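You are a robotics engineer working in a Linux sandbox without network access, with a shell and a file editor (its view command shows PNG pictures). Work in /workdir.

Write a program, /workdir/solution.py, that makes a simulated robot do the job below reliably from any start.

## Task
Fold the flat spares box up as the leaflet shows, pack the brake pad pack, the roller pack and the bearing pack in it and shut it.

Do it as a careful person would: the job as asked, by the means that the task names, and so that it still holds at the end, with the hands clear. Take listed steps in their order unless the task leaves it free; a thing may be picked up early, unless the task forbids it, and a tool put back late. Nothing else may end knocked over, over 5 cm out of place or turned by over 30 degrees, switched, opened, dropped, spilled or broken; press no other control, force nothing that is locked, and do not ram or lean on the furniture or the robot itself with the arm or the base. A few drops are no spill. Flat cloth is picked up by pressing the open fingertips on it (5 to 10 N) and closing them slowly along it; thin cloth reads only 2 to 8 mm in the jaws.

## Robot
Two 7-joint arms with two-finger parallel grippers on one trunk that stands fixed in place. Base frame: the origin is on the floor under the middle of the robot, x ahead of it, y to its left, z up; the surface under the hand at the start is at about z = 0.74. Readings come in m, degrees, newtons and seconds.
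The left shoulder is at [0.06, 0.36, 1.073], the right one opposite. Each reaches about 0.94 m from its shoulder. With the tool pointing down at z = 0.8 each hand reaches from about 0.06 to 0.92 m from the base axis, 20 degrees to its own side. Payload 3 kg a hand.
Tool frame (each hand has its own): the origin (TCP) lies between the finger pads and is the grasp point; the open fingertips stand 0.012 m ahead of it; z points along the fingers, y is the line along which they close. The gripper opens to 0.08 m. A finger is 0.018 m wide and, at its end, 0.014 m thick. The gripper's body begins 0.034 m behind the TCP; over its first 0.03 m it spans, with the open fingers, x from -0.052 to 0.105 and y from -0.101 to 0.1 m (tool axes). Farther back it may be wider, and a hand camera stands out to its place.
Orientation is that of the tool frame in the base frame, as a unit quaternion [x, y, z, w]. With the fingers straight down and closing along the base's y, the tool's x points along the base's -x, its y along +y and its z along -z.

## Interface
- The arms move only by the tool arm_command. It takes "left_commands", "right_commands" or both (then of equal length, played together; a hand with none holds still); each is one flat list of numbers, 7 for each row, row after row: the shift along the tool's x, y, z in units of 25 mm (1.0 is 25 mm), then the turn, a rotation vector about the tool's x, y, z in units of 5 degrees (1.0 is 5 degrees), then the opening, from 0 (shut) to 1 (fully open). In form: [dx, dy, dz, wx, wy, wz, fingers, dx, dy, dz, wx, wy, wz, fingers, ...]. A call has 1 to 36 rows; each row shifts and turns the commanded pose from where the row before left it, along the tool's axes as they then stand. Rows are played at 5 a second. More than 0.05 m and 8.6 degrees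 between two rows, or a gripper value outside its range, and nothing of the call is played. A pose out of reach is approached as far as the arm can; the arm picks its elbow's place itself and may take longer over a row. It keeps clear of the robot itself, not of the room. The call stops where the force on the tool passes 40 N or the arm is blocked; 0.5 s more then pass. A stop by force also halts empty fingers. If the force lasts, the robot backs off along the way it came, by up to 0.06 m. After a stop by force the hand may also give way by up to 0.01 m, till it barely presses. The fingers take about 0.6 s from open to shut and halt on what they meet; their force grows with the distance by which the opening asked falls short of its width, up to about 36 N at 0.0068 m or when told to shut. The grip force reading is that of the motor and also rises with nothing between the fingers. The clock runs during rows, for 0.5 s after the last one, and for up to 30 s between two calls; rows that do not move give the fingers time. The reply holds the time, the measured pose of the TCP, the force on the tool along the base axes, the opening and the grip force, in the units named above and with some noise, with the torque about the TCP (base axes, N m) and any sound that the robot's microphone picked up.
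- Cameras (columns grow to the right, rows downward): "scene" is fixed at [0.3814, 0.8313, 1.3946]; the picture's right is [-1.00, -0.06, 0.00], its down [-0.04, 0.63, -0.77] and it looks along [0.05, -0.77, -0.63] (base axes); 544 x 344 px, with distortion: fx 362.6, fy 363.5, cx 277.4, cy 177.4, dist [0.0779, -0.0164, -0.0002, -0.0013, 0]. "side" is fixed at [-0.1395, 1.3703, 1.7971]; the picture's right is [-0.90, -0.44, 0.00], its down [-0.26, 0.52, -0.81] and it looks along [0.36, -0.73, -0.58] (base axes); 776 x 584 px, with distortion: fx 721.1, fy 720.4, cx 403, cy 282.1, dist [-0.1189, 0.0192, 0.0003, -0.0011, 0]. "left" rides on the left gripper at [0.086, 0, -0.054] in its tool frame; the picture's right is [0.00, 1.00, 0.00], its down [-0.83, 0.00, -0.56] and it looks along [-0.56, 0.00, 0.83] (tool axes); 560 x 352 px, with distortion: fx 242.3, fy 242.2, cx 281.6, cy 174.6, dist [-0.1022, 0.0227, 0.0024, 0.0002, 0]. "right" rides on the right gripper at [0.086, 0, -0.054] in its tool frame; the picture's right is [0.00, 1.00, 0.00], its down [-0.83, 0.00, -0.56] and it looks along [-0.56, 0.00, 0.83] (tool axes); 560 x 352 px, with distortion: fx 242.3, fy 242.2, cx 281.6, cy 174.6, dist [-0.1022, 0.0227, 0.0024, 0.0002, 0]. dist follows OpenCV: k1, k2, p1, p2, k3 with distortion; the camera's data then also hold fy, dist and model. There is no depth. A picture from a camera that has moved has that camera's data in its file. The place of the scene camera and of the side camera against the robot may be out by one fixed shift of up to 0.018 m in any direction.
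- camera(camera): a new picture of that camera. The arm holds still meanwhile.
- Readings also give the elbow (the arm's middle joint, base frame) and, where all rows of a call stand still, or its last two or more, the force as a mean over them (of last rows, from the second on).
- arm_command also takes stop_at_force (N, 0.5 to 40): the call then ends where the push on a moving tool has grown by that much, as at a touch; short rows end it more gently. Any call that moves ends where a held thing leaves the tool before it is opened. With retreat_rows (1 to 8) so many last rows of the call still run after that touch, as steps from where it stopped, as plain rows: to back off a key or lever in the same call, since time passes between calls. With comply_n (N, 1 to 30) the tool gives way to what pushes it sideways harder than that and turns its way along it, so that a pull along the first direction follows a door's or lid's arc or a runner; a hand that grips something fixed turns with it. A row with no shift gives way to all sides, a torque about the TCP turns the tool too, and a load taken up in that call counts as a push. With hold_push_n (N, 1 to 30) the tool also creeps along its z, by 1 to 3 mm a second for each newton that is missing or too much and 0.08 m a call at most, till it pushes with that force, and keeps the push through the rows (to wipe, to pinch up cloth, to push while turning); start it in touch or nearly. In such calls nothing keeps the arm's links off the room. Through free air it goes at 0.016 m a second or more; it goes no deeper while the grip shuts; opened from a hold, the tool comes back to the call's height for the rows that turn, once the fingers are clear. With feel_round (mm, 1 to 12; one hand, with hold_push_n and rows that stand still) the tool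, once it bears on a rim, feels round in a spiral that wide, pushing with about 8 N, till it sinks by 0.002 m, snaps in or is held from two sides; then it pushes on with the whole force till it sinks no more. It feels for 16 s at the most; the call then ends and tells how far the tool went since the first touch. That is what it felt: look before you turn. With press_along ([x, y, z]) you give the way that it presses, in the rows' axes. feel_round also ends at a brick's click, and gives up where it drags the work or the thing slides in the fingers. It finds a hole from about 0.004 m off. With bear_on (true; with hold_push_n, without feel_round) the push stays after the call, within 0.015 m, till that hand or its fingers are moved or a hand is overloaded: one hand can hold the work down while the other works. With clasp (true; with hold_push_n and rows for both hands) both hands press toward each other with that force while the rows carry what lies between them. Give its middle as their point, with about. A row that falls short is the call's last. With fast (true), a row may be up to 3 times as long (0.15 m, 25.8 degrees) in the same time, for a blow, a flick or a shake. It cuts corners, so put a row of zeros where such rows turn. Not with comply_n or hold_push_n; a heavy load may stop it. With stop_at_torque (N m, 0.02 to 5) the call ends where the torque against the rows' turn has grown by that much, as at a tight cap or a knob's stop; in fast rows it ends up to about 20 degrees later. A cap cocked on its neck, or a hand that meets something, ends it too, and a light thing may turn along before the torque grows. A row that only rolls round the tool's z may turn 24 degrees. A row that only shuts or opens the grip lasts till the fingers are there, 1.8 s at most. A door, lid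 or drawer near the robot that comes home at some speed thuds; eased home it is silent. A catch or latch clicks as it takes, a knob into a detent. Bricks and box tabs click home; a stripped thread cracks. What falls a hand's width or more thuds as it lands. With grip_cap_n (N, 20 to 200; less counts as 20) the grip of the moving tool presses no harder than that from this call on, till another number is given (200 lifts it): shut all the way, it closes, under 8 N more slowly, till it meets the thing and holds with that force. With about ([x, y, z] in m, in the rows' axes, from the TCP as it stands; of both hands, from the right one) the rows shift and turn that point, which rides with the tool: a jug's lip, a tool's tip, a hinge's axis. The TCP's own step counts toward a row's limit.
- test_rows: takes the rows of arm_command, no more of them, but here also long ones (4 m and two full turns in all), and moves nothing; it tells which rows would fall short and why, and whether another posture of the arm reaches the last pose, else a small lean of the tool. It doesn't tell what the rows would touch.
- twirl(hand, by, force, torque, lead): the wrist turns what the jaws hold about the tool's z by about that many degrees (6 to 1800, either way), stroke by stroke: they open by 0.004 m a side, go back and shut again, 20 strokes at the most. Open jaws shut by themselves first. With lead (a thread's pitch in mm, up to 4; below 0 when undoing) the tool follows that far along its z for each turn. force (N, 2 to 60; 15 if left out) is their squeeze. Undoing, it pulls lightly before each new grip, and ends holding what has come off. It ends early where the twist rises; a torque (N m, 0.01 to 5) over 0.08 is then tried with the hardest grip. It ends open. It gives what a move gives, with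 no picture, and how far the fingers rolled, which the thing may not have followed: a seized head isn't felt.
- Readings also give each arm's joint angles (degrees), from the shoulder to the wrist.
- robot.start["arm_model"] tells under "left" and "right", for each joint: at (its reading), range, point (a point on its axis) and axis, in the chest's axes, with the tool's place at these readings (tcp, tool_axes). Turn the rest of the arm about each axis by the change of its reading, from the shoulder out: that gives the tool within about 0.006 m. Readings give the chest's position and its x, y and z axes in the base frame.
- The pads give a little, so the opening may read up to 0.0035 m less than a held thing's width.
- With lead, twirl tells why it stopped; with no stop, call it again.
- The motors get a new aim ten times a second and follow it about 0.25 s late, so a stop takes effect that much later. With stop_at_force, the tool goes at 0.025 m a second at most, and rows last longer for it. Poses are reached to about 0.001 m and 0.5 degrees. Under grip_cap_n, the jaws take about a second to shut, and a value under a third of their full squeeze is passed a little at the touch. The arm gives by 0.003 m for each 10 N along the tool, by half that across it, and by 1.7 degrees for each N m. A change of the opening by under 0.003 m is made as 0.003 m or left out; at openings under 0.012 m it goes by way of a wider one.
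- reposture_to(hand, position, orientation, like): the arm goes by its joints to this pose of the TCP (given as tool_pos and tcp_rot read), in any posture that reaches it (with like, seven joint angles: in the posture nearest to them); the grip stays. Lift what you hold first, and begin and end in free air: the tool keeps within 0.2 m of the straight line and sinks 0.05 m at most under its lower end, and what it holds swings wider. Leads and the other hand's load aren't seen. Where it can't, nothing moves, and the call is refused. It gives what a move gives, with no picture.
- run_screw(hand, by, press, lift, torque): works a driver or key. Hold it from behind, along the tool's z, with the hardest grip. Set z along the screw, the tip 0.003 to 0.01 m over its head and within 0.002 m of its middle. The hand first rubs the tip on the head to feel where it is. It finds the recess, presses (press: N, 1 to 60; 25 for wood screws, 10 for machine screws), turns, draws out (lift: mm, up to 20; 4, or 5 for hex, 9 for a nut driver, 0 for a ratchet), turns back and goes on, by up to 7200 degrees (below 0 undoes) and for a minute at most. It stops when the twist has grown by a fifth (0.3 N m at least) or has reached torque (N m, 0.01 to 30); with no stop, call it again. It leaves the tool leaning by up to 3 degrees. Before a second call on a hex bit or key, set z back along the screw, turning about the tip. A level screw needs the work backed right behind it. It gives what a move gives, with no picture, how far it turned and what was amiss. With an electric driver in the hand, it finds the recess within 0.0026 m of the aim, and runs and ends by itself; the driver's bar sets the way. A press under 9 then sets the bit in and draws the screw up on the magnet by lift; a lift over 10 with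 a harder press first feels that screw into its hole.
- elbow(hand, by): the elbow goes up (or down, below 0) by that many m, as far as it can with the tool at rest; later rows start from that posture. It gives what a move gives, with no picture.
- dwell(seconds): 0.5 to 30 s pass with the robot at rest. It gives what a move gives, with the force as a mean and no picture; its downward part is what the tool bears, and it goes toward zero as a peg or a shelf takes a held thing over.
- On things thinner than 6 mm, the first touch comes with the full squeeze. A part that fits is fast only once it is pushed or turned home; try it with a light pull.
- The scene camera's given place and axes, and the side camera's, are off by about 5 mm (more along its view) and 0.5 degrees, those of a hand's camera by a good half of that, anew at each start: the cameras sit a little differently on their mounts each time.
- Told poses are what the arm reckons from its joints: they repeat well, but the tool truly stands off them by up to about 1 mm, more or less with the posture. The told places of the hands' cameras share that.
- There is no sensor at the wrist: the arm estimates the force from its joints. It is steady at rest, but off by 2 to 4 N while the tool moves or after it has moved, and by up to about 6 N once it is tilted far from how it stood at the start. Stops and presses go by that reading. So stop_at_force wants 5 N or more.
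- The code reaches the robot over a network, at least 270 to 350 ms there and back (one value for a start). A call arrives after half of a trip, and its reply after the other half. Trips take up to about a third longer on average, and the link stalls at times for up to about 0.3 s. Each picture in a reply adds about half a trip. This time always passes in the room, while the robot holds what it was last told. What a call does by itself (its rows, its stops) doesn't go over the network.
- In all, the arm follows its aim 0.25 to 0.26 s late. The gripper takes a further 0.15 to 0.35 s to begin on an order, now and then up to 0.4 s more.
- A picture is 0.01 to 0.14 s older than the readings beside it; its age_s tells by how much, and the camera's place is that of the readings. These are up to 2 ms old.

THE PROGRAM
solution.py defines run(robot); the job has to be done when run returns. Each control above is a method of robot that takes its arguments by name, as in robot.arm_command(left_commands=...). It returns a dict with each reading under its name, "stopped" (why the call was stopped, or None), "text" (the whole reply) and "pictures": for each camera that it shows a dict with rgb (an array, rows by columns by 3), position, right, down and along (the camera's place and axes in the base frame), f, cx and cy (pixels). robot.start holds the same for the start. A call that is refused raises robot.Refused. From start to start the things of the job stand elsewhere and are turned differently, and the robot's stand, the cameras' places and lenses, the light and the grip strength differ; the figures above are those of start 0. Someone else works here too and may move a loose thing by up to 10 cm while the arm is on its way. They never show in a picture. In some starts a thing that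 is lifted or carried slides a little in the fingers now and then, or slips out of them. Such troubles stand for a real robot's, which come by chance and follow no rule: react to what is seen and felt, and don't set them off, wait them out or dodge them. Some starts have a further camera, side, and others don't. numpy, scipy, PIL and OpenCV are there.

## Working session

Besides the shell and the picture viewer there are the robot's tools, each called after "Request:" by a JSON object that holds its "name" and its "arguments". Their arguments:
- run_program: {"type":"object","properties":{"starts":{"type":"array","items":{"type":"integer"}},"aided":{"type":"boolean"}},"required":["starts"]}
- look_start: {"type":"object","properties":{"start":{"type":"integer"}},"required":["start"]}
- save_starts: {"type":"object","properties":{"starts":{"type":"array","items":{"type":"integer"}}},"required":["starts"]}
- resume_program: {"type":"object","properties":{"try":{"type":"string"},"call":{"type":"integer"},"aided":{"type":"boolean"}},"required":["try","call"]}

Start 0 reads:
t: 0.0
left_tool_pos: [0.5044, 0.1222, 1.0515]
left_tcp_rot: [-0.001, 1.0, -0.001, 0.0]
left_contact_force: [0.0, 0.0, 0.0]
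left_torque: [0.0, 0.0, 0.0]
left_finger_gap: 0.0799
left_grip_force: 0.1
left_joint angles: [22.7, -6.2, 5.3, 128.8, 0.7, 57.3, 27.7]
left_elbow: [0.1012, 0.335, 1.3961]
right_tool_pos: [0.6018, -0.3011, 1.0673]
right_tcp_rot: [-0.002, 1.0, -0.002, -0.001]
right_contact_force: [0.0, 0.0, 0.0]
right_torque: [0.0, 0.0, 0.0]
right_finger_gap: 0.0799
right_grip_force: 0.1
right_joint angles: [5.0, -0.1, 1.2, 119.2, -0.2, 61.1, 6.2]
right_elbow: [0.1421, -0.351, 1.389]
chest position: [-0.0001, 0.0002, 1.073]
chest axes: [[1.0, -0.0002, 0.0], [0.0002, 1.0, 0.0], [0.0, 0.0, 1.0]]
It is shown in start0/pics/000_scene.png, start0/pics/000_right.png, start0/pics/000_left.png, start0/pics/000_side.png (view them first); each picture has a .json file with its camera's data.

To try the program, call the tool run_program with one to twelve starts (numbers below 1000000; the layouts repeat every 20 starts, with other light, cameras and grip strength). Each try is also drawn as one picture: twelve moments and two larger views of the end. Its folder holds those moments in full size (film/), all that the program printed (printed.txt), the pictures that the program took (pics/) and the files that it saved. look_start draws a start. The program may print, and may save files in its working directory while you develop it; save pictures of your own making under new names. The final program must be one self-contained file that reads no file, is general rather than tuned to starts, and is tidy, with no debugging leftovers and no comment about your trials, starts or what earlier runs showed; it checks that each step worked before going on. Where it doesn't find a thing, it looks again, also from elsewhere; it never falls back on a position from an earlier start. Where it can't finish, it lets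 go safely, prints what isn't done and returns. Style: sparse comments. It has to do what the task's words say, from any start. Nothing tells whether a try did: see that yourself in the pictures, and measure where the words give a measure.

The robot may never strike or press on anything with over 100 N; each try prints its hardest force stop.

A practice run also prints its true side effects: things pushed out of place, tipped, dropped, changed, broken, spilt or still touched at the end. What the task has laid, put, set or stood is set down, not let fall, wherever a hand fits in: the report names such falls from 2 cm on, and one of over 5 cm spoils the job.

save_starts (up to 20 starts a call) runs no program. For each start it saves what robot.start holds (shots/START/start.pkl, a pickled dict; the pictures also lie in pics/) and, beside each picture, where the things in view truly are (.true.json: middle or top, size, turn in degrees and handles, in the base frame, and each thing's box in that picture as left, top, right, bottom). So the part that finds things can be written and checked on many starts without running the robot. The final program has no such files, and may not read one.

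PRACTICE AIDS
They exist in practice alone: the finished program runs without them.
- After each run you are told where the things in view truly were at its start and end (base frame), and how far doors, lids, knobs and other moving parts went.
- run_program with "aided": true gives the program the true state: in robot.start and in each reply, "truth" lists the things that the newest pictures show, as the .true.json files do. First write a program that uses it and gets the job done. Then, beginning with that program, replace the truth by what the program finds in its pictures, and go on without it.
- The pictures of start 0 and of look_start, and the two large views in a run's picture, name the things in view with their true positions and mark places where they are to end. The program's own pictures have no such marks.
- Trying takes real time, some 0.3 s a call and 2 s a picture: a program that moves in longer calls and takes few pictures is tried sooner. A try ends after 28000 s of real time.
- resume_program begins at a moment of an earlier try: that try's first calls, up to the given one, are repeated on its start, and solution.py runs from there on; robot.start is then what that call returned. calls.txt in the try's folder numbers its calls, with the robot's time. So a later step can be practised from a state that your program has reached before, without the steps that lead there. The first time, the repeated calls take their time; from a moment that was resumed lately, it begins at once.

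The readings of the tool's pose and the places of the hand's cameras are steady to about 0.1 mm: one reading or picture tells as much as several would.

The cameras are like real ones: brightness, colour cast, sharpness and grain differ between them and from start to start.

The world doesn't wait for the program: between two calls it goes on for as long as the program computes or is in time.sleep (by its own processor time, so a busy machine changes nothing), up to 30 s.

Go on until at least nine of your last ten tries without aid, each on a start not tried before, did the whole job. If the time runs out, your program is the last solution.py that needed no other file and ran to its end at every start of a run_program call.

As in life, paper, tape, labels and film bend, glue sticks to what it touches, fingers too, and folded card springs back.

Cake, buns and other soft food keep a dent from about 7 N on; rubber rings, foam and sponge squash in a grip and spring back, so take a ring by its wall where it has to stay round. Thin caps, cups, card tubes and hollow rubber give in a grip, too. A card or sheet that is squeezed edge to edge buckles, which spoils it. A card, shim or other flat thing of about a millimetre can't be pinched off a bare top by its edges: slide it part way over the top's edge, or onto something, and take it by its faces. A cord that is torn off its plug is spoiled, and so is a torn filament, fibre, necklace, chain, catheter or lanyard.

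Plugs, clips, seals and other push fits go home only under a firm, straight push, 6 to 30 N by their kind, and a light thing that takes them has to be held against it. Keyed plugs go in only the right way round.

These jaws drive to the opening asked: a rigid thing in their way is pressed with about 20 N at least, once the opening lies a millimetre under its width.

```bash
cd /workdir; ls -laR . | head -60; cat start0/pics/*.json | head -150; nproc; free -g
```

```text
.:
total 16
drwxr-xr-x  4 agent agent 4096 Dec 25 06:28 .
drwxr-xr-x 22 root  root  4096 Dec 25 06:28 ..
drwxr-xr-x  2 agent agent 4096 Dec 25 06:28 pics
drwxr-xr-x  3 agent agent 4096 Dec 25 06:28 start0

./pics:
total 8
drwxr-xr-x 2 agent agent 4096 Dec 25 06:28 .
drwxr-xr-x 4 agent agent 4096 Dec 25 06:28 ..

./start0:
total 12
drwxr-xr-x 3 agent agent 4096 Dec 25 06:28 .
drwxr-xr-x 4 agent agent 4096 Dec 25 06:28 ..
drwxr-xr-x 2 agent agent 4096 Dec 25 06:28 pics

./start0/pics:
total 1420
drwxr-xr-x 2 agent agent   4096 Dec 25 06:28 .
drwxr-xr-x 3 agent agent   4096 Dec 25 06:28 ..
-rw-r--r-- 1 agent agent    272 Jan  1  1970 000_left.json
-rw-r--r-- 1 agent agent 316161 Jan  1  1970 000_left.png
-rw-r--r-- 1 agent agent    275 Jan  1  1970 000_right.json
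-rw-r--r-- 1 agent agent 280363 Jan  1  1970 000_right.png
-rw-r--r-- 1 agent agent    278 Jan  1  1970 000_scene.json
-rw-r--r-- 1 agent agent 269820 Jan  1  1970 000_scene.png
-rw-r--r-- 1 agent agent    278 Jan  1  1970 000_side.json
-rw-r--r-- 1 agent agent 554954 Jan  1  1970 000_side.png
{"position": [0.418, 0.1217, 1.1052], "right": [-0.0021, 1.0, -0.0003], "down": [0.8263, 0.0019, 0.5633], "along": [0.5633, 0.001, -0.8263], "f": 242.3, "cx": 281.6, "cy": 174.6, "fy": 242.2, "dist": [-0.1022, 0.0227, 0.0024, 0.0002, 0], "model": "radial", "age_s": 0.116}{"position": [0.5155, -0.3013, 1.1215], "right": [-0.0042, 1.0, -0.0022], "down": [0.8277, 0.0048, 0.5612], "along": [0.5612, 0.0005, -0.8277], "f": 242.3, "cx": 281.6, "cy": 174.6, "fy": 242.2, "dist": [-0.1022, 0.0227, 0.0024, 0.0002, 0], "model": "radial", "age_s": 0.109}{"position": [0.3814, 0.8313, 1.3946], "right": [-0.998, -0.0627, 0.0], "down": [-0.0397, 0.6323, -0.7737], "along": [0.0485, -0.7722, -0.6335], "f": 362.6, "cx": 277.4, "cy": 177.4, "fy": 363.5, "dist": [0.0779, -0.0164, -0.0002, -0.0013, 0], "model": "radial", "age_s": 0.121}{"position": [-0.1395, 1.3703, 1.7971], "right": [-0.8958, -0.4445, 0.0], "down": [-0.2582, 0.5203, -0.814], "along": [0.3619, -0.7292, -0.5808], "f": 721.1, "cx": 403.0, "cy": 282.1, "fy": 720.4, "dist": [-0.1189, 0.0192, 0.0003, -0.0011, 0], "model": "radial", "age_s": 0.114}2
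               total        used        free      shared  buff/cache   available
Mem:               3           0           3           0           0           3
Swap:              0           0           0
```

View /workdir/start0/pics/000_scene.png

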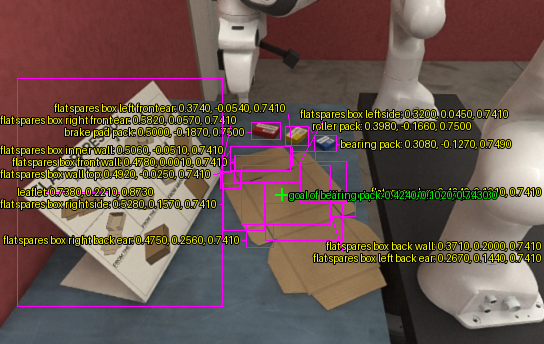

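View /workdir/start0/pics/000_right.png

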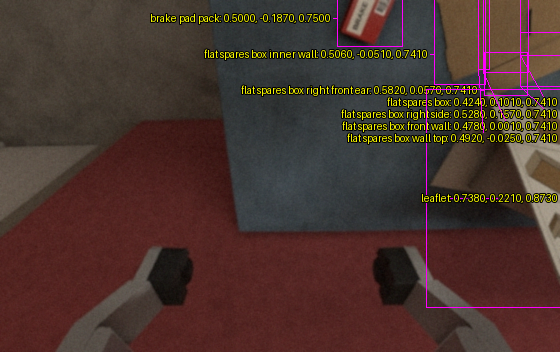

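View /workdir/start0/pics/000_left.png

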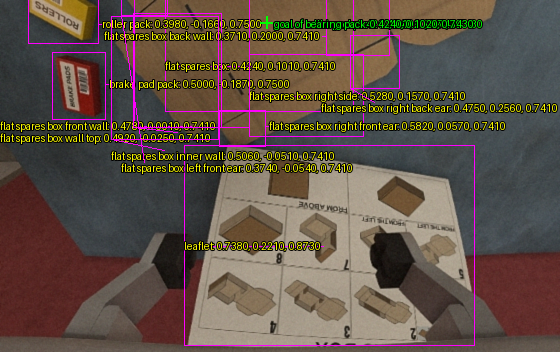

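View /workdir/start0/pics/000_side.png

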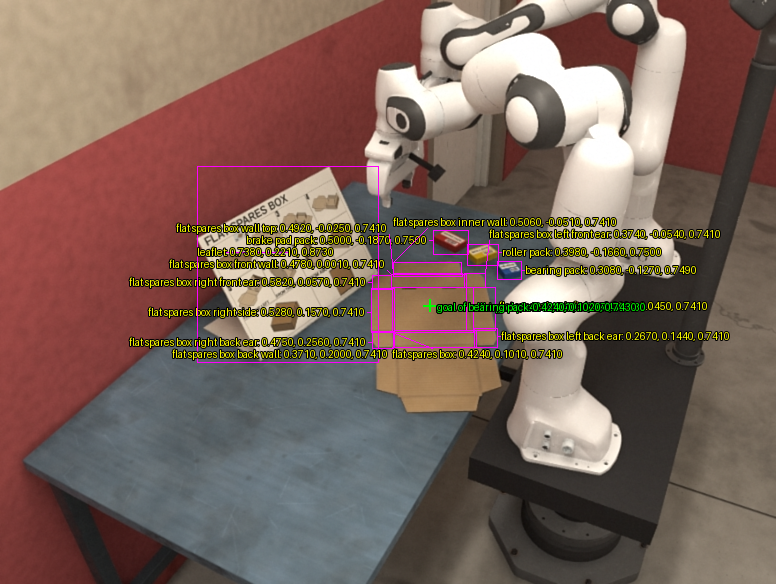

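Request:
{"name": "save_starts", "arguments": {"starts": [0,1,2,3,4,5,6,7,8,9,10,11,12,13,14,15,16,17,18,19]}}

```text
shots/0: start.pkl, pics/000_scene.true.json, pics/000_right.true.json, pics/000_left.true.json, pics/000_side.true.json
shots/1: start.pkl, pics/000_scene.true.json, pics/000_right.true.json, pics/000_left.true.json, pics/000_side.true.json
shots/2: start.pkl, pics/000_scene.true.json, pics/000_right.true.json, pics/000_left.true.json, pics/000_side.true.json
shots/3: start.pkl, pics/000_scene.true.json, pics/000_right.true.json, pics/000_left.true.json, pics/000_side.true.json
shots/4: start.pkl, pics/000_scene.true.json, pics/000_right.true.json, pics/000_left.true.json, pics/000_side.true.json
shots/5: start.pkl, pics/000_scene.true.json, pics/000_right.true.json, pics/000_left.true.json, pics/000_side.true.json
shots/6: start.pkl, pics/000_scene.true.json, pics/000_right.true.json, pics/000_left.true.json, pics/000_side.true.json
shots/7: start.pkl, pics/000_scene.true.json, pics/000_right.true.json, pics/000_left.true.json, pics/000_side.true.json
shots/8: start.pkl, pics/000_scene.true.json, pics/000_right.true.json, pics/000_left.true.json, pics/000_side.true.json
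shots/9: start.pkl, pics/000_scene.true.json, pics/000_right.true.json, pics/000_left.true.json, pics/000_side.true.json
shots/10: start.pkl, pics/000_scene.true.json, pics/000_right.true.json, pics/000_left.true.json, pics/000_side.true.json
shots/11: start.pkl, pics/000_scene.true.json, pics/000_right.true.json, pics/000_left.true.json, pics/000_side.true.json
shots/12: start.pkl, pics/000_scene.true.json, pics/000_right.true.json, pics/000_left.true.json, pics/000_side.true.json
shots/13: start.pkl, pics/000_scene.true.json, pics/000_right.true.json, pics/000_left.true.json, pics/000_side.true.json
shots/14: start.pkl, pics/000_scene.true.json, pics/000_right.true.json, pics/000_left.true.json, pics/000_side.true.json
shots/15: start.pkl, pics/000_scene.true.json, pics/000_right.true.json, pics/000_left.true.json, pics/000_side.true.json
shots/16: start.pkl, pics/000_scene.true.json, pics/000_right.true.json, pics/000_left.true.json, pics/000_side.true.json
shots/17: start.pkl, pics/000_scene.true.json, pics/000_right.true.json, pics/000_left.true.json, pics/000_side.true.json
shots/18: start.pkl, pics/000_scene.true.json, pics/000_right.true.json, pics/000_left.true.json, pics/000_side.true.json
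shots/19: start.pkl, pics/000_scene.true.json, pics/000_right.true.json, pics/000_left.true.json, pics/000_side.true.json
```

```bash
cd /workdir; ls -la shots/0 shots/0/pics; cat shots/0/pics/000_side.true.json; python3 -c "
import pickle
s=pickle.load(open('shots/0/start.pkl','rb'))
for k,v in s.items():
    if k=='pictures':
        for c,p in v.items(): print(c,{a:(b if a!='rgb' else b.shape) for a,b in p.items()})
    else: print(k,v)
"; python3 -V; pip list 2>/dev/null
```

```text
shots/0:
total 3052
drwxr-xr-x  3 agent agent    4096 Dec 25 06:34 .
drwxr-xr-x 22 agent agent    4096 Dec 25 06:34 ..
drwxr-xr-x  2 agent agent    4096 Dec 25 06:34 pics
-rw-r--r--  1 agent agent 3109167 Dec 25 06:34 start.pkl

shots/0/pics:
total 1412
drwxr-xr-x 2 agent agent   4096 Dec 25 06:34 .
drwxr-xr-x 3 agent agent   4096 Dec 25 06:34 ..
-rw-r--r-- 1 agent agent    272 Jan  1  1970 000_left.json
-rw-r--r-- 1 agent agent 310411 Jan  1  1970 000_left.png
-rw-r--r-- 1 agent agent   3272 Jan  1  1970 000_left.true.json
-rw-r--r-- 1 agent agent    275 Jan  1  1970 000_right.json
-rw-r--r-- 1 agent agent 284481 Jan  1  1970 000_right.png
-rw-r--r-- 1 agent agent   3155 Jan  1  1970 000_right.true.json
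-rw-r--r-- 1 agent agent    278 Jan  1  1970 000_scene.json
-rw-r--r-- 1 agent agent 253841 Jan  1  1970 000_scene.png
-rw-r--r-- 1 agent agent   3370 Jan  1  1970 000_scene.true.json
-rw-r--r-- 1 agent agent    278 Jan  1  1970 000_side.json
-rw-r--r-- 1 agent agent 552444 Jan  1  1970 000_side.png
-rw-r--r-- 1 agent agent   3372 Jan  1  1970 000_side.true.json
{"time_s": 0.0, "things": [{"name": "flat spares box", "centre": [0.424, 0.101, 0.741], "size": [0.183, 0.173, 0.003], "yaw": 28.0, "tilt": 0, "foot_top_z": [0.74, 0.743], "box": [392, 287, 473, 332]}, {"name": "brake pad pack", "centre": [0.5, -0.187, 0.75], "size": [0.08, 0.05, 0.021], "yaw": 162.0, "tilt": 0, "foot_top_z": [0.74, 0.761], "box": [433, 230, 468, 254]}, {"name": "flat spares box inside", "top": [0.424, 0.102, 0.743], "size": [0.156, 0.136], "yaw": 28.0}, {"name": "roller pack", "centre": [0.398, -0.166, 0.75], "size": [0.068, 0.046, 0.02], "yaw": -122.0, "tilt": 0, "foot_top_z": [0.74, 0.76], "box": [467, 244, 498, 265]}, {"name": "bearing pack", "centre": [0.308, -0.127, 0.749], "size": [0.048, 0.048, 0.019], "yaw": -135.0, "tilt": 0, "foot_top_z": [0.74, 0.759], "box": [497, 261, 521, 279]}, {"name": "flat spares box right side", "centre": [0.528, 0.157, 0.741], "moves": "turns", "axis": [0.47, -0.88, 0.0], "pivot": [0.505, 0.144, 0.741], "now": 0.0, "shut_open": [90.0, 0.0], "box": [371, 288, 394, 332]}, {"name": "flat spares box right front ear", "centre": [0.582, 0.057, 0.741], "handles": [[0.589, 0.035, 0.741]], "moves": "turns", "axis": [-0.88, -0.47, 0.0], "pivot": [0.568, 0.084, 0.741], "now": -0.0, "shut_open": [90.0, 0.0], "box": [372, 275, 391, 289]}, {"name": "flat spares box front wall", "centre": [0.478, 0.001, 0.741], "moves": "turns", "axis": [-0.88, -0.47, 0.0], "pivot": [0.465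, 0.024, 0.741], "now": -0.0, "shut_open": [90.0, 0.0], "box": [391, 274, 466, 287]}, {"name": "leaflet", "centre": [0.738, 0.221, 0.873], "size": [0.42, 0.193, 0.265], "yaw": -100.0, "tilt": 0, "foot_top_z": [0.74, 1.005], "box": [197, 166, 378, 362]}, {"name": "flat spares box right back ear", "centre": [0.475, 0.256, 0.741], "handles": [[0.461, 0.274, 0.741]], "moves": "turns", "axis": [0.88, 0.47, 0.0], "pivot": [0.49, 0.23, 0.741], "now": 0.0, "shut_open": [90.0, 0.0], "box": [372, 331, 393, 348]}, {"name": "flat spares box wall top", "centre": [0.492, -0.025, 0.741], "moves": "turns", "axis": [-0.88, -0.47, 0.0], "pivot": [0.491, -0.022, 0.741], "now": -0.0, "shut_open": [90.0, 0.0], "box": [393, 273, 462, 276]}, {"name": "flat spares box back wall", "centre": [0.371, 0.2, 0.741], "moves": "turns", "axis": [0.88, 0.47, 0.0], "pivot": [0.383, 0.177, 0.741], "now": -0.0, "shut_open": [90.0, 0.0], "box": [394, 330, 476, 347]}, {"name": "flat spares box inner wall", "centre": [0.506, -0.051, 0.741], "handles": [[0.515, -0.067, 0.741]], "moves": "turns", "axis": [-0.88, -0.47, 0.0], "pivot": [0.494, -0.028, 0.741], "now": -0.0, "shut_open": [90.0, 0.0], "box": [393, 262, 461, 274]}, {"name": "flat spares box left side", "centre": [0.32, 0.045, 0.741], "moves": "turns", "axis": [-0.47, 0.88, 0.0], "pivot": [0.344, 0.057, 0.741], "now": 0.0, "shut_open": [90.0, 0.0], "box": [466, 287, 495, 330]}, {"name": "flat spares box left front ear", "centre": [0.374, -0.054, 0.741], "handles": [[0.394, -0.069, 0.741]], "moves": "turns", "axis": [-0.88, -0.47, 0.0], "pivot": [0.359, -0.029, 0.741], "now": -0.0, "shut_open": [90.0, 0.0], "box": [464, 273, 485, 287]}, {"name": "flat spares box left back ear", "centre": [0.267, 0.144, 0.741], "handles": [[0.266, 0.169, 0.741]], "moves":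 "turns", "axis": [0.88, 0.47, 0.0], "pivot": [0.28, 0.118, 0.741], "now": 0.0, "shut_open": [90.0, 0.0], "box": [474, 328, 497, 347]}]}stopped None
text t: 0.0
left_tool_pos: [0.5044, 0.1222, 1.0515]
left_tcp_rot: [-0.001, 1.0, -0.001, 0.0]
left_contact_force: [0.0, 0.0, 0.0]
left_torque: [0.0, 0.0, 0.0]
left_finger_gap: 0.0799
left_grip_force: 0.1
left_joint angles: [22.7, -6.2, 5.3, 128.8, 0.7, 57.3, 27.7]
left_elbow: [0.1012, 0.335, 1.3961]
right_tool_pos: [0.6018, -0.3011, 1.0673]
right_tcp_rot: [-0.002, 1.0, -0.002, -0.001]
right_contact_force: [0.0, 0.0, 0.0]
right_torque: [0.0, 0.0, 0.0]
right_finger_gap: 0.0799
right_grip_force: 0.1
right_joint angles: [5.0, -0.1, 1.2, 119.2, -0.2, 61.1, 6.2]
right_elbow: [0.1421, -0.351, 1.389]
chest position: [-0.0001, 0.0002, 1.073]
chest axes: [[1.0, -0.0002, 0.0], [0.0002, 1.0, 0.0], [0.0, 0.0, 1.0]]
t 0.0
left_tool_pos [0.5044, 0.1222, 1.0515]
left_tcp_rot [-0.001, 1.0, -0.001, 0.0]
left_contact_force [0.0, 0.0, 0.0]
left_torque [0.0, 0.0, 0.0]
left_finger_gap 0.0799
left_grip_force 0.1
left_joint angles [22.7, -6.2, 5.3, 128.8, 0.7, 57.3, 27.7]
left_elbow [0.1012, 0.335, 1.3961]
right_tool_pos [0.6018, -0.3011, 1.0673]
right_tcp_rot [-0.002, 1.0, -0.002, -0.001]
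right_contact_force [0.0, 0.0, 0.0]
right_torque [0.0, 0.0, 0.0]
right_finger_gap 0.0799
right_grip_force 0.1
right_joint angles [5.0, -0.1, 1.2, 119.2, -0.2, 61.1, 6.2]
right_elbow [0.1421, -0.351, 1.389]
chest position [-0.0001, 0.0002, 1.073]
chest axes [[1.0, -0.0002, 0.0], [0.0002, 1.0, 0.0], [0.0, 0.0, 1.0]]
scene {'position': array([0.3814, 0.8313, 1.3946]), 'right': array([-0.998 , -0.0627,  0.    ]), 'down': array([-0.0397,  0.6323, -0.7737]), 'along': array([ 0.0485, -0.7722, -0.6335]), 'f': 362.6, 'cx': 277.4, 'cy': 177.4, 'fy': 363.5, 'dist': array([ 0.0779, -0.0164, -0.0002, -0.0013,  0.    ]), 'model': 'radial', 'age_s': 0.121, 'rgb': (344, 544, 3)}
right {'position': array([ 0.5155, -0.3013,  1.1215]), 'right': array([-0.0042,  1.    , -0.0022]), 'down': array([0.8277, 0.0048, 0.5612]), 'along': array([ 5.612e-01,  5.000e-04, -8.277e-01]), 'f': 242.3, 'cx': 281.6, 'cy': 174.6, 'fy': 242.2, 'dist': array([-0.1022,  0.0227,  0.0024,  0.0002,  0.    ]), 'model': 'radial', 'age_s': 0.109, 'rgb': (352, 560, 3)}
left {'position': array([0.418 , 0.1217, 1.1052]), 'right': array([-2.1e-03,  1.0e+00, -3.0e-04]), 'down': array([0.8263, 0.0019, 0.5633]), 'along': array([ 0.5633,  0.001 , -0.8263]), 'f': 242.3, 'cx': 281.6, 'cy': 174.6, 'fy': 242.2, 'dist': array([-0.1022,  0.0227,  0.0024,  0.0002,  0.    ]), 'model': 'radial', 'age_s': 0.116, 'rgb': (352, 560, 3)}
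side {'position': array([-0.1395,  1.3703,  1.7971]), 'right': array([-0.8958, -0.4445,  0.    ]), 'down': array([-0.2582,  0.5203, -0.814 ]), 'along': array([ 0.3619, -0.7292, -0.5808]), 'f': 721.1, 'cx': 403.0, 'cy': 282.1, 'fy': 720.4, 'dist': array([-0.1189,  0.0192,  0.0003, -0.0011,  0.    ]), 'model': 'radial', 'age_s': 0.114, 'rgb': (584, 776, 3)}
arm_model {'left': {'at': [22.74, -6.21, 5.27, 128.83, 0.73, 57.3, 27.66], 'range': [[-164.0, 164.0], [-99.0, 99.0], [-164.0, 164.0], [6.0, 174.0], [-164.0, 164.0], [-33.0, 179.0], [-209.0, 119.0]], 'point': [[0.06, 0.36, 0.0], [0.06, 0.36, 0.0], [0.0285, 0.3732, 0.3141], [0.1009, 0.3347, 0.323], [0.4263, 0.1633, 0.1854], [0.4263, 0.1633, 0.1854], [0.5044, 0.1224, 0.0784]], 'axis': [[0.0, 0.0, -1.0], [0.3866, 0.9223, 0.0], [0.0998, -0.0418, -0.9941], [0.4691, 0.8831, 0.0099], [-0.7461, 0.3903, 0.5394], [0.4631, 0.8863, -0.0007], [-0.0005, 0.0011, 1.0]], 'slides': [False, False, False, False, False, False, False], 'tcp': [0.5044, 0.1223, -0.0216], 'tool_axes': [[-1.0, -0.0012, -0.0005], [-0.0012, 1.0, -0.0011], [0.0005, -0.0011, -1.0]]}, 'right': {'at': [5.02, -0.07, 1.24, 119.16, -0.18, 61.05, 6.17], 'range': [[-164.0, 164.0], [-99.0, 99.0], [-164.0, 164.0], [6.0, 174.0], [-164.0, 164.0], [-33.0, 179.0], [-209.0, 119.0]], 'point': [[0.06, -0.36, 0.0], [0.06, -0.36, 0.0], [0.0596, -0.36, 0.316], [0.1416, -0.351, 0.3161], [0.515, -0.31, 0.2015], [0.515, -0.31, 0.2015], [0.6023, -0.3006, 0.0943]], 'axis': [[0.0, 0.0, 1.0], [-0.0876, 0.9962, 0.0], [-0.0012, -0.0001, 1.0], [-0.1092, 0.994, 0.0], [0.8686, 0.0954, -0.4862], [-0.1107, 0.9939, -0.0027], [-0.0022, -0.003, -1.0]], 'slides': [False, False, False, False, False, False, False], 'tcp': [0.602, -0.3009, -0.0057], 'tool_axes': [[-1.0, -0.0032, 0.0022], [-0.0032, 1.0, -0.003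], [-0.0022, -0.003, -1.0]]}}
Python 3.13.15
```

```bash
cd /workdir; python3 -c "
import json,glob,pickle
for i in range(20):
    d=json.load(open(f'shots/{i}/pics/000_side.true.json')) if glob.glob(f'shots/{i}/pics/000_side.true.json') else json.load(open(f'shots/{i}/pics/000_scene.true.json'))
    s=pickle.load(open(f'shots/{i}/start.pkl','rb'))
    print(i,list(s['pictures']),s['left_tool_pos'],s['right_tool_pos'],s['chest position'],s['pictures']['scene']['position'],s['pictures']['scene']['rgb'].shape,s['pictures']['left']['rgb'].shape,s['pictures']['left']['f'])
    for t in d['things']:
        if 'size' in t: print('    ',t['name'],t.get('centre',t.get('top')),t['size'],t['yaw'])
"
python3 -c "
from PIL import Image
for c in ['scene','side']:
    ims=[]
    import os
    W,H=544,344
    M=Image.new('RGB',(W*4,H*5))
    for i in range(20):
        p=f'shots/{i}/pics/000_{c}.png'
        if os.path.exists(p): M.paste(Image.open(p).resize((W,H)),((i%4)*W,(i//4)*H))
    M.save(f'/tmp/m_{c}.png')
"
```

```text
0 ['scene', 'right', 'left', 'side'] [0.5044, 0.1222, 1.0515] [0.6018, -0.3011, 1.0673] [-0.0001, 0.0002, 1.073] [0.3814 0.8313 1.3946] (344, 544, 3) (352, 560, 3) 242.3
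     flat spares box [0.424, 0.101, 0.741] [0.183, 0.173, 0.003] 28.0
     brake pad pack [0.5, -0.187, 0.75] [0.08, 0.05, 0.021] 162.0
     flat spares box inside [0.424, 0.102, 0.743] [0.156, 0.136] 28.0
     roller pack [0.398, -0.166, 0.75] [0.068, 0.046, 0.02] -122.0
     bearing pack [0.308, -0.127, 0.749] [0.048, 0.048, 0.019] -135.0
     leaflet [0.738, 0.221, 0.873] [0.42, 0.193, 0.265] -100.0
1 ['scene', 'right', 'left', 'side'] [0.4719, 0.2272, 1.0259] [0.6024, -0.2321, 0.9965] [-0.0001, -0.0001, 1.0731] [-0.0959  1.0998  2.1993] (344, 544, 3) (352, 560, 3) 242.3
     flat spares box [0.468, 0.262, 0.741] [0.183, 0.173, 0.003] -5.0
     brake pad pack [0.381, -0.174, 0.75] [0.08, 0.05, 0.021] 15.0
     flat spares box inside [0.468, 0.263, 0.743] [0.156, 0.136] -5.0
     roller pack [0.529, -0.141, 0.75] [0.068, 0.046, 0.02] -27.0
     bearing pack [0.407, -0.078, 0.749] [0.048, 0.048, 0.019] 32.0
     leaflet [0.751, 0.251, 0.873] [0.42, 0.193, 0.265] -102.0
2 ['scene', 'right', 'left', 'side'] [0.6637, 0.1408, 1.0178] [0.4519, -0.2459, 1.047] [-0.0001, -0.0001, 1.073] [0.0486 0.7012 1.3426] (344, 544, 3) (352, 560, 3) 242.3
     flat spares box [0.449, 0.109, 0.741] [0.183, 0.173, 0.003] -1.0
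     brake pad pack [0.438, -0.238, 0.75] [0.08, 0.05, 0.021] -107.0
     flat spares box inside [0.449, 0.111, 0.743] [0.156, 0.136] -1.0
     roller pack [0.619, -0.097, 0.75] [0.068, 0.046, 0.02] -84.0
     bearing pack [0.553, -0.288, 0.749] [0.048, 0.048, 0.019] -136.0
     leaflet [0.822, 0.07, 0.873] [0.42, 0.193, 0.265] -86.0
3 ['scene', 'right', 'left', 'side'] [0.5274, 0.1814, 1.0681] [0.5673, -0.3687, 1.0057] [0.0001, -0.0001, 1.0729] [0.3588 0.5657 1.6355] (344, 544, 3) (352, 560, 3) 242.3
     flat spares box [0.412, 0.055, 0.741] [0.183, 0.173, 0.003] 7.0
     brake pad pack [0.333, -0.18, 0.75] [0.08, 0.05, 0.021] 125.0
     flat spares box inside [0.411, 0.057, 0.743] [0.156, 0.136] 7.0
     roller pack [0.462, -0.253, 0.75] [0.068, 0.046, 0.02] 105.0
     bearing pack [0.593, -0.128, 0.749] [0.048, 0.048, 0.019] 89.0
     leaflet [0.751, 0.285, 0.873] [0.42, 0.193, 0.265] -78.0
4 ['scene', 'right', 'left', 'side'] [0.6022, 0.1443, 1.0391] [0.5958, -0.3238, 1.0099] [0.0, -0.0001, 1.0731] [0.4172 0.7893 1.9061] (344, 544, 3) (352, 560, 3) 242.3
     flat spares box [0.491, 0.104, 0.741] [0.183, 0.173, 0.003] -5.0
     brake pad pack [0.353, -0.164, 0.75] [0.08, 0.05, 0.021] 145.0
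     flat spares box inside [0.491, 0.106, 0.743] [0.156, 0.136] -5.0
     roller pack [0.375, -0.283, 0.75] [0.068, 0.046, 0.02] -162.0
     bearing pack [0.473, -0.189, 0.749] [0.048, 0.048, 0.019] -166.0
     leaflet [0.776, 0.161, 0.873] [0.42, 0.193, 0.265] -98.0
5 ['scene', 'right', 'left', 'side'] [0.6026, 0.2208, 1.0354] [0.4832, -0.2967, 0.9963] [-0.0, -0.0, 1.0731] [0.0015 1.038  1.4855] (344, 544, 3) (352, 560, 3) 242.3
     flat spares box [0.439, 0.104, 0.741] [0.183, 0.173, 0.003] -6.0
     brake pad pack [0.663, -0.103, 0.75] [0.08, 0.05, 0.021] 98.0
     flat spares box inside [0.439, 0.106, 0.743] [0.156, 0.136] -6.0
     roller pack [0.383, -0.188, 0.75] [0.068, 0.046, 0.02] -46.0
     bearing pack [0.543, -0.196, 0.749] [0.048, 0.048, 0.019] 156.0
     leaflet [0.721, 0.184, 0.873] [0.42, 0.193, 0.265] -87.0
6 ['scene', 'right', 'left', 'side'] [0.6759, 0.1556, 1.0069] [0.45, -0.3016, 1.0278] [-0.0, -0.0001, 1.0727] [0.0476 0.7406 1.4197] (344, 544, 3) (352, 560, 3) 242.3
     flat spares box [0.466, 0.101, 0.741] [0.183, 0.173, 0.003] -1.0
     brake pad pack [0.499, -0.216, 0.75] [0.08, 0.05, 0.021] 54.0
     flat spares box inside [0.466, 0.102, 0.743] [0.156, 0.136] -1.0
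     roller pack [0.345, -0.142, 0.75] [0.068, 0.046, 0.02] -88.0
     bearing pack [0.258, -0.203, 0.749] [0.048, 0.048, 0.019] -64.0
     leaflet [0.79, 0.177, 0.873] [0.42, 0.193, 0.265] -87.0
7 ['scene', 'right', 'left', 'side'] [0.5104, 0.1845, 0.9897] [0.5381, -0.261, 0.9733] [0.0001, -0.0001, 1.073] [-0.0035  0.9352  1.736 ] (344, 544, 3) (352, 560, 3) 242.3
     flat spares box [0.466, 0.185, 0.741] [0.183, 0.173, 0.003] -32.0
     brake pad pack [0.453, -0.246, 0.75] [0.08, 0.05, 0.021] 30.0
     flat spares box inside [0.467, 0.186, 0.743] [0.156, 0.136] -32.0
     roller pack [0.372, -0.147, 0.75] [0.068, 0.046, 0.02] -93.0
     bearing pack [0.587, -0.13, 0.749] [0.048, 0.048, 0.019] 125.0
8 ['scene', 'right', 'left', 'side'] [0.56, 0.3996, 1.0548] [0.5231, -0.0875, 0.9907] [-0.0002, 0.0, 1.0729] [-0.0734  0.8444  1.4699] (344, 544, 3) (352, 560, 3) 242.3
     flat spares box [0.433, 0.325, 0.741] [0.183, 0.173, 0.003] -14.0
     brake pad pack [0.382, -0.042, 0.75] [0.08, 0.05, 0.021] -139.0
     flat spares box inside [0.434, 0.327, 0.743] [0.156, 0.136] -14.0
     roller pack [0.515, -0.186, 0.75] [0.068, 0.046, 0.02] -29.0
     bearing pack [0.544, 0.027, 0.749] [0.048, 0.048, 0.019] 91.0
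     leaflet [0.713, 0.267, 0.873] [0.42, 0.193, 0.265] -88.0
9 ['scene', 'right', 'left', 'side'] [0.5231, 0.213, 1.061] [0.5855, -0.2243, 1.0188] [0.0001, 0.0001, 1.0731] [-0.0593  0.7508  1.8124] (344, 544, 3) (352, 560, 3) 242.3
     flat spares box [0.503, 0.165, 0.741] [0.183, 0.173, 0.003] -19.0
     brake pad pack [0.49, -0.122, 0.75] [0.08, 0.05, 0.021] -41.0
     flat spares box inside [0.504, 0.167, 0.743] [0.156, 0.136] -19.0
     roller pack [0.671, -0.195, 0.75] [0.068, 0.046, 0.02] -165.0
     bearing pack [0.681, -0.019, 0.749] [0.048, 0.048, 0.019] -18.0
10 ['scene', 'right', 'left', 'side'] [0.6795, 0.1304, 1.0138] [0.478, -0.2616, 1.0166] [-0.0001, 0.0, 1.0729] [0.3564 0.7391 1.4718] (344, 544, 3) (352, 560, 3) 242.3
     flat spares box [0.407, 0.083, 0.741] [0.183, 0.173, 0.003] 10.0
     brake pad pack [0.447, -0.259, 0.75] [0.08, 0.05, 0.021] 27.0
     flat spares box inside [0.407, 0.085, 0.743] [0.156, 0.136] 10.0
     roller pack [0.554, -0.22, 0.75] [0.068, 0.046, 0.02] 171.0
     bearing pack [0.447, -0.158, 0.749] [0.048, 0.048, 0.019] 86.0
     leaflet [0.823, 0.163, 0.873] [0.42, 0.193, 0.265] -95.0
11 ['scene', 'right', 'left', 'side'] [0.6475, 0.2399, 1.0574] [0.5498, -0.2542, 1.0584] [-0.0, 0.0001, 1.0729] [0.2648 0.7225 1.5489] (344, 544, 3) (352, 560, 3) 242.3
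     flat spares box [0.538, 0.15, 0.741] [0.183, 0.173, 0.003] -28.0
     brake pad pack [0.437, -0.236, 0.75] [0.08, 0.05, 0.021] -109.0
     flat spares box inside [0.539, 0.151, 0.743] [0.156, 0.136] -28.0
     roller pack [0.652, -0.15, 0.75] [0.068, 0.046, 0.02] -123.0
     bearing pack [0.563, -0.179, 0.749] [0.048, 0.048, 0.019] -94.0
     leaflet [0.89, 0.227, 0.873] [0.42, 0.193, 0.265] -86.0
12 ['scene', 'right', 'left', 'side'] [0.5953, 0.292, 1.0596] [0.4916, -0.1818, 0.9841] [-0.0, -0.0, 1.0731] [1.4000e-03 7.8860e-01 1.4087e+00] (344, 544, 3) (352, 560, 3) 242.3
     flat spares box [0.414, 0.204, 0.741] [0.183, 0.173, 0.003] 11.0
     brake pad pack [0.306, -0.018, 0.75] [0.08, 0.05, 0.021] -65.0
     flat spares box inside [0.414, 0.206, 0.743] [0.156, 0.136] 11.0
     roller pack [0.348, -0.141, 0.75] [0.068, 0.046, 0.02] 43.0
     bearing pack [0.459, -0.095, 0.749] [0.048, 0.048, 0.019] -122.0
     leaflet [0.715, 0.253, 0.873] [0.42, 0.193, 0.265] -92.0
13 ['scene', 'right', 'left', 'side'] [0.5628, 0.2997, 1.0102] [0.6406, -0.1373, 1.0664] [-0.0001, -0.0001, 1.073] [0.2656 0.931  1.4084] (344, 544, 3) (352, 560, 3) 242.3
     flat spares box [0.402, 0.223, 0.741] [0.183, 0.173, 0.003] 4.0
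     brake pad pack [0.291, -0.12, 0.75] [0.08, 0.05, 0.021] -78.0
     flat spares box inside [0.402, 0.224, 0.743] [0.156, 0.136] 4.0
     roller pack [0.446, -0.044, 0.75] [0.068, 0.046, 0.02] -167.0
     bearing pack [0.475, -0.149, 0.749] [0.048, 0.048, 0.019] -132.0
     leaflet [0.749, 0.195, 0.873] [0.42, 0.193, 0.265] -99.0
14 ['scene', 'right', 'left', 'side'] [0.5853, 0.2701, 1.0376] [0.6602, -0.2217, 1.0242] [0.0001, -0.0001, 1.0728] [0.1618 0.7742 1.4684] (344, 544, 3) (352, 560, 3) 242.3
     flat spares box [0.435, 0.184, 0.741] [0.183, 0.173, 0.003] 8.0
     brake pad pack [0.504, -0.212, 0.75] [0.08, 0.05, 0.021] 2.0
     flat spares box inside [0.435, 0.186, 0.743] [0.156, 0.136] 8.0
     roller pack [0.432, -0.12, 0.75] [0.068, 0.046, 0.02] 87.0
     bearing pack [0.597, -0.23, 0.749] [0.048, 0.048, 0.019] -26.0
     leaflet [0.795, 0.275, 0.873] [0.42, 0.193, 0.265] -81.0
15 ['scene', 'right', 'left', 'side'] [0.656, 0.043, 1.0005] [0.4981, -0.358, 1.0368] [0.0001, 0.0, 1.0729] [0.1032 0.7541 1.3827] (344, 544, 3) (352, 560, 3) 242.3
     flat spares box [0.442, 0.039, 0.741] [0.183, 0.173, 0.003] 9.0
     brake pad pack [0.362, -0.223, 0.75] [0.08, 0.05, 0.021] 39.0
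     flat spares box inside [0.442, 0.04, 0.743] [0.156, 0.136] 9.0
     roller pack [0.494, -0.35, 0.75] [0.068, 0.046, 0.02] 38.0
     bearing pack [0.524, -0.194, 0.749] [0.048, 0.048, 0.019] 177.0
     leaflet [0.754, 0.231, 0.873] [0.42, 0.193, 0.265] -102.0
16 ['scene', 'right', 'left', 'side'] [0.5426, 0.1099, 1.0406] [0.4802, -0.2442, 1.0341] [0.0001, 0.0, 1.0729] [0.3277 0.8457 1.3765] (344, 544, 3) (352, 560, 3) 242.3
     flat spares box [0.562, 0.112, 0.741] [0.183, 0.173, 0.003] -7.0
     brake pad pack [0.419, -0.108, 0.75] [0.08, 0.05, 0.021] -50.0
     flat spares box inside [0.562, 0.113, 0.743] [0.156, 0.136] -7.0
     roller pack [0.365, -0.242, 0.75] [0.068, 0.046, 0.02] -104.0
     bearing pack [0.594, -0.128, 0.749] [0.048, 0.048, 0.019] 16.0
     leaflet [0.827, 0.174, 0.873] [0.42, 0.193, 0.265] -92.0
17 ['scene', 'right', 'left', 'side'] [0.5079, 0.1415, 0.9941] [0.5684, -0.3233, 0.9944] [0.0, 0.0, 1.0732] [0.0389 0.6774 1.4452] (344, 544, 3) (352, 560, 3) 242.3
     flat spares box [0.474, 0.135, 0.741] [0.183, 0.173, 0.003] 18.0
     brake pad pack [0.646, -0.158, 0.75] [0.08, 0.05, 0.021] 177.0
     flat spares box inside [0.473, 0.136, 0.743] [0.156, 0.136] 18.0
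     roller pack [0.632, -0.271, 0.75] [0.068, 0.046, 0.02] -142.0
     bearing pack [0.676, -0.081, 0.749] [0.048, 0.048, 0.019] -84.0
18 ['scene', 'right', 'left', 'side'] [0.5369, 0.1525, 1.0625] [0.5432, -0.3456, 1.0751] [0.0, -0.0002, 1.073] [0.2148 0.8013 1.4036] (344, 544, 3) (352, 560, 3) 242.3
     flat spares box [0.482, 0.086, 0.741] [0.183, 0.173, 0.003] -1.0
     brake pad pack [0.347, -0.121, 0.75] [0.08, 0.05, 0.021] 165.0
     flat spares box inside [0.482, 0.087, 0.743] [0.156, 0.136] -1.0
     roller pack [0.425, -0.21, 0.75] [0.068, 0.046, 0.02] 160.0
     bearing pack [0.293, -0.207, 0.749] [0.048, 0.048, 0.019] -84.0
     leaflet [0.748, 0.276, 0.873] [0.42, 0.193, 0.265] -84.0
19 ['scene', 'right', 'left', 'side'] [0.5526, 0.2928, 1.0088] [0.6093, -0.2851, 1.0391] [0.0, 0.0001, 1.0729] [0.0088 0.6735 1.4814] (344, 544, 3) (352, 560, 3) 242.3
     flat spares box [0.398, 0.117, 0.741] [0.183, 0.173, 0.003] -20.0
     brake pad pack [0.326, -0.133, 0.75] [0.08, 0.05, 0.021] 146.0
     flat spares box inside [0.399, 0.119, 0.743] [0.156, 0.136] -20.0
     roller pack [0.535, -0.196, 0.75] [0.068, 0.046, 0.02] 93.0
     bearing pack [0.61, 0.044, 0.749] [0.048, 0.048, 0.019] 178.0
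     leaflet [0.779, 0.248, 0.873] [0.42, 0.193, 0.265] -90.0
```

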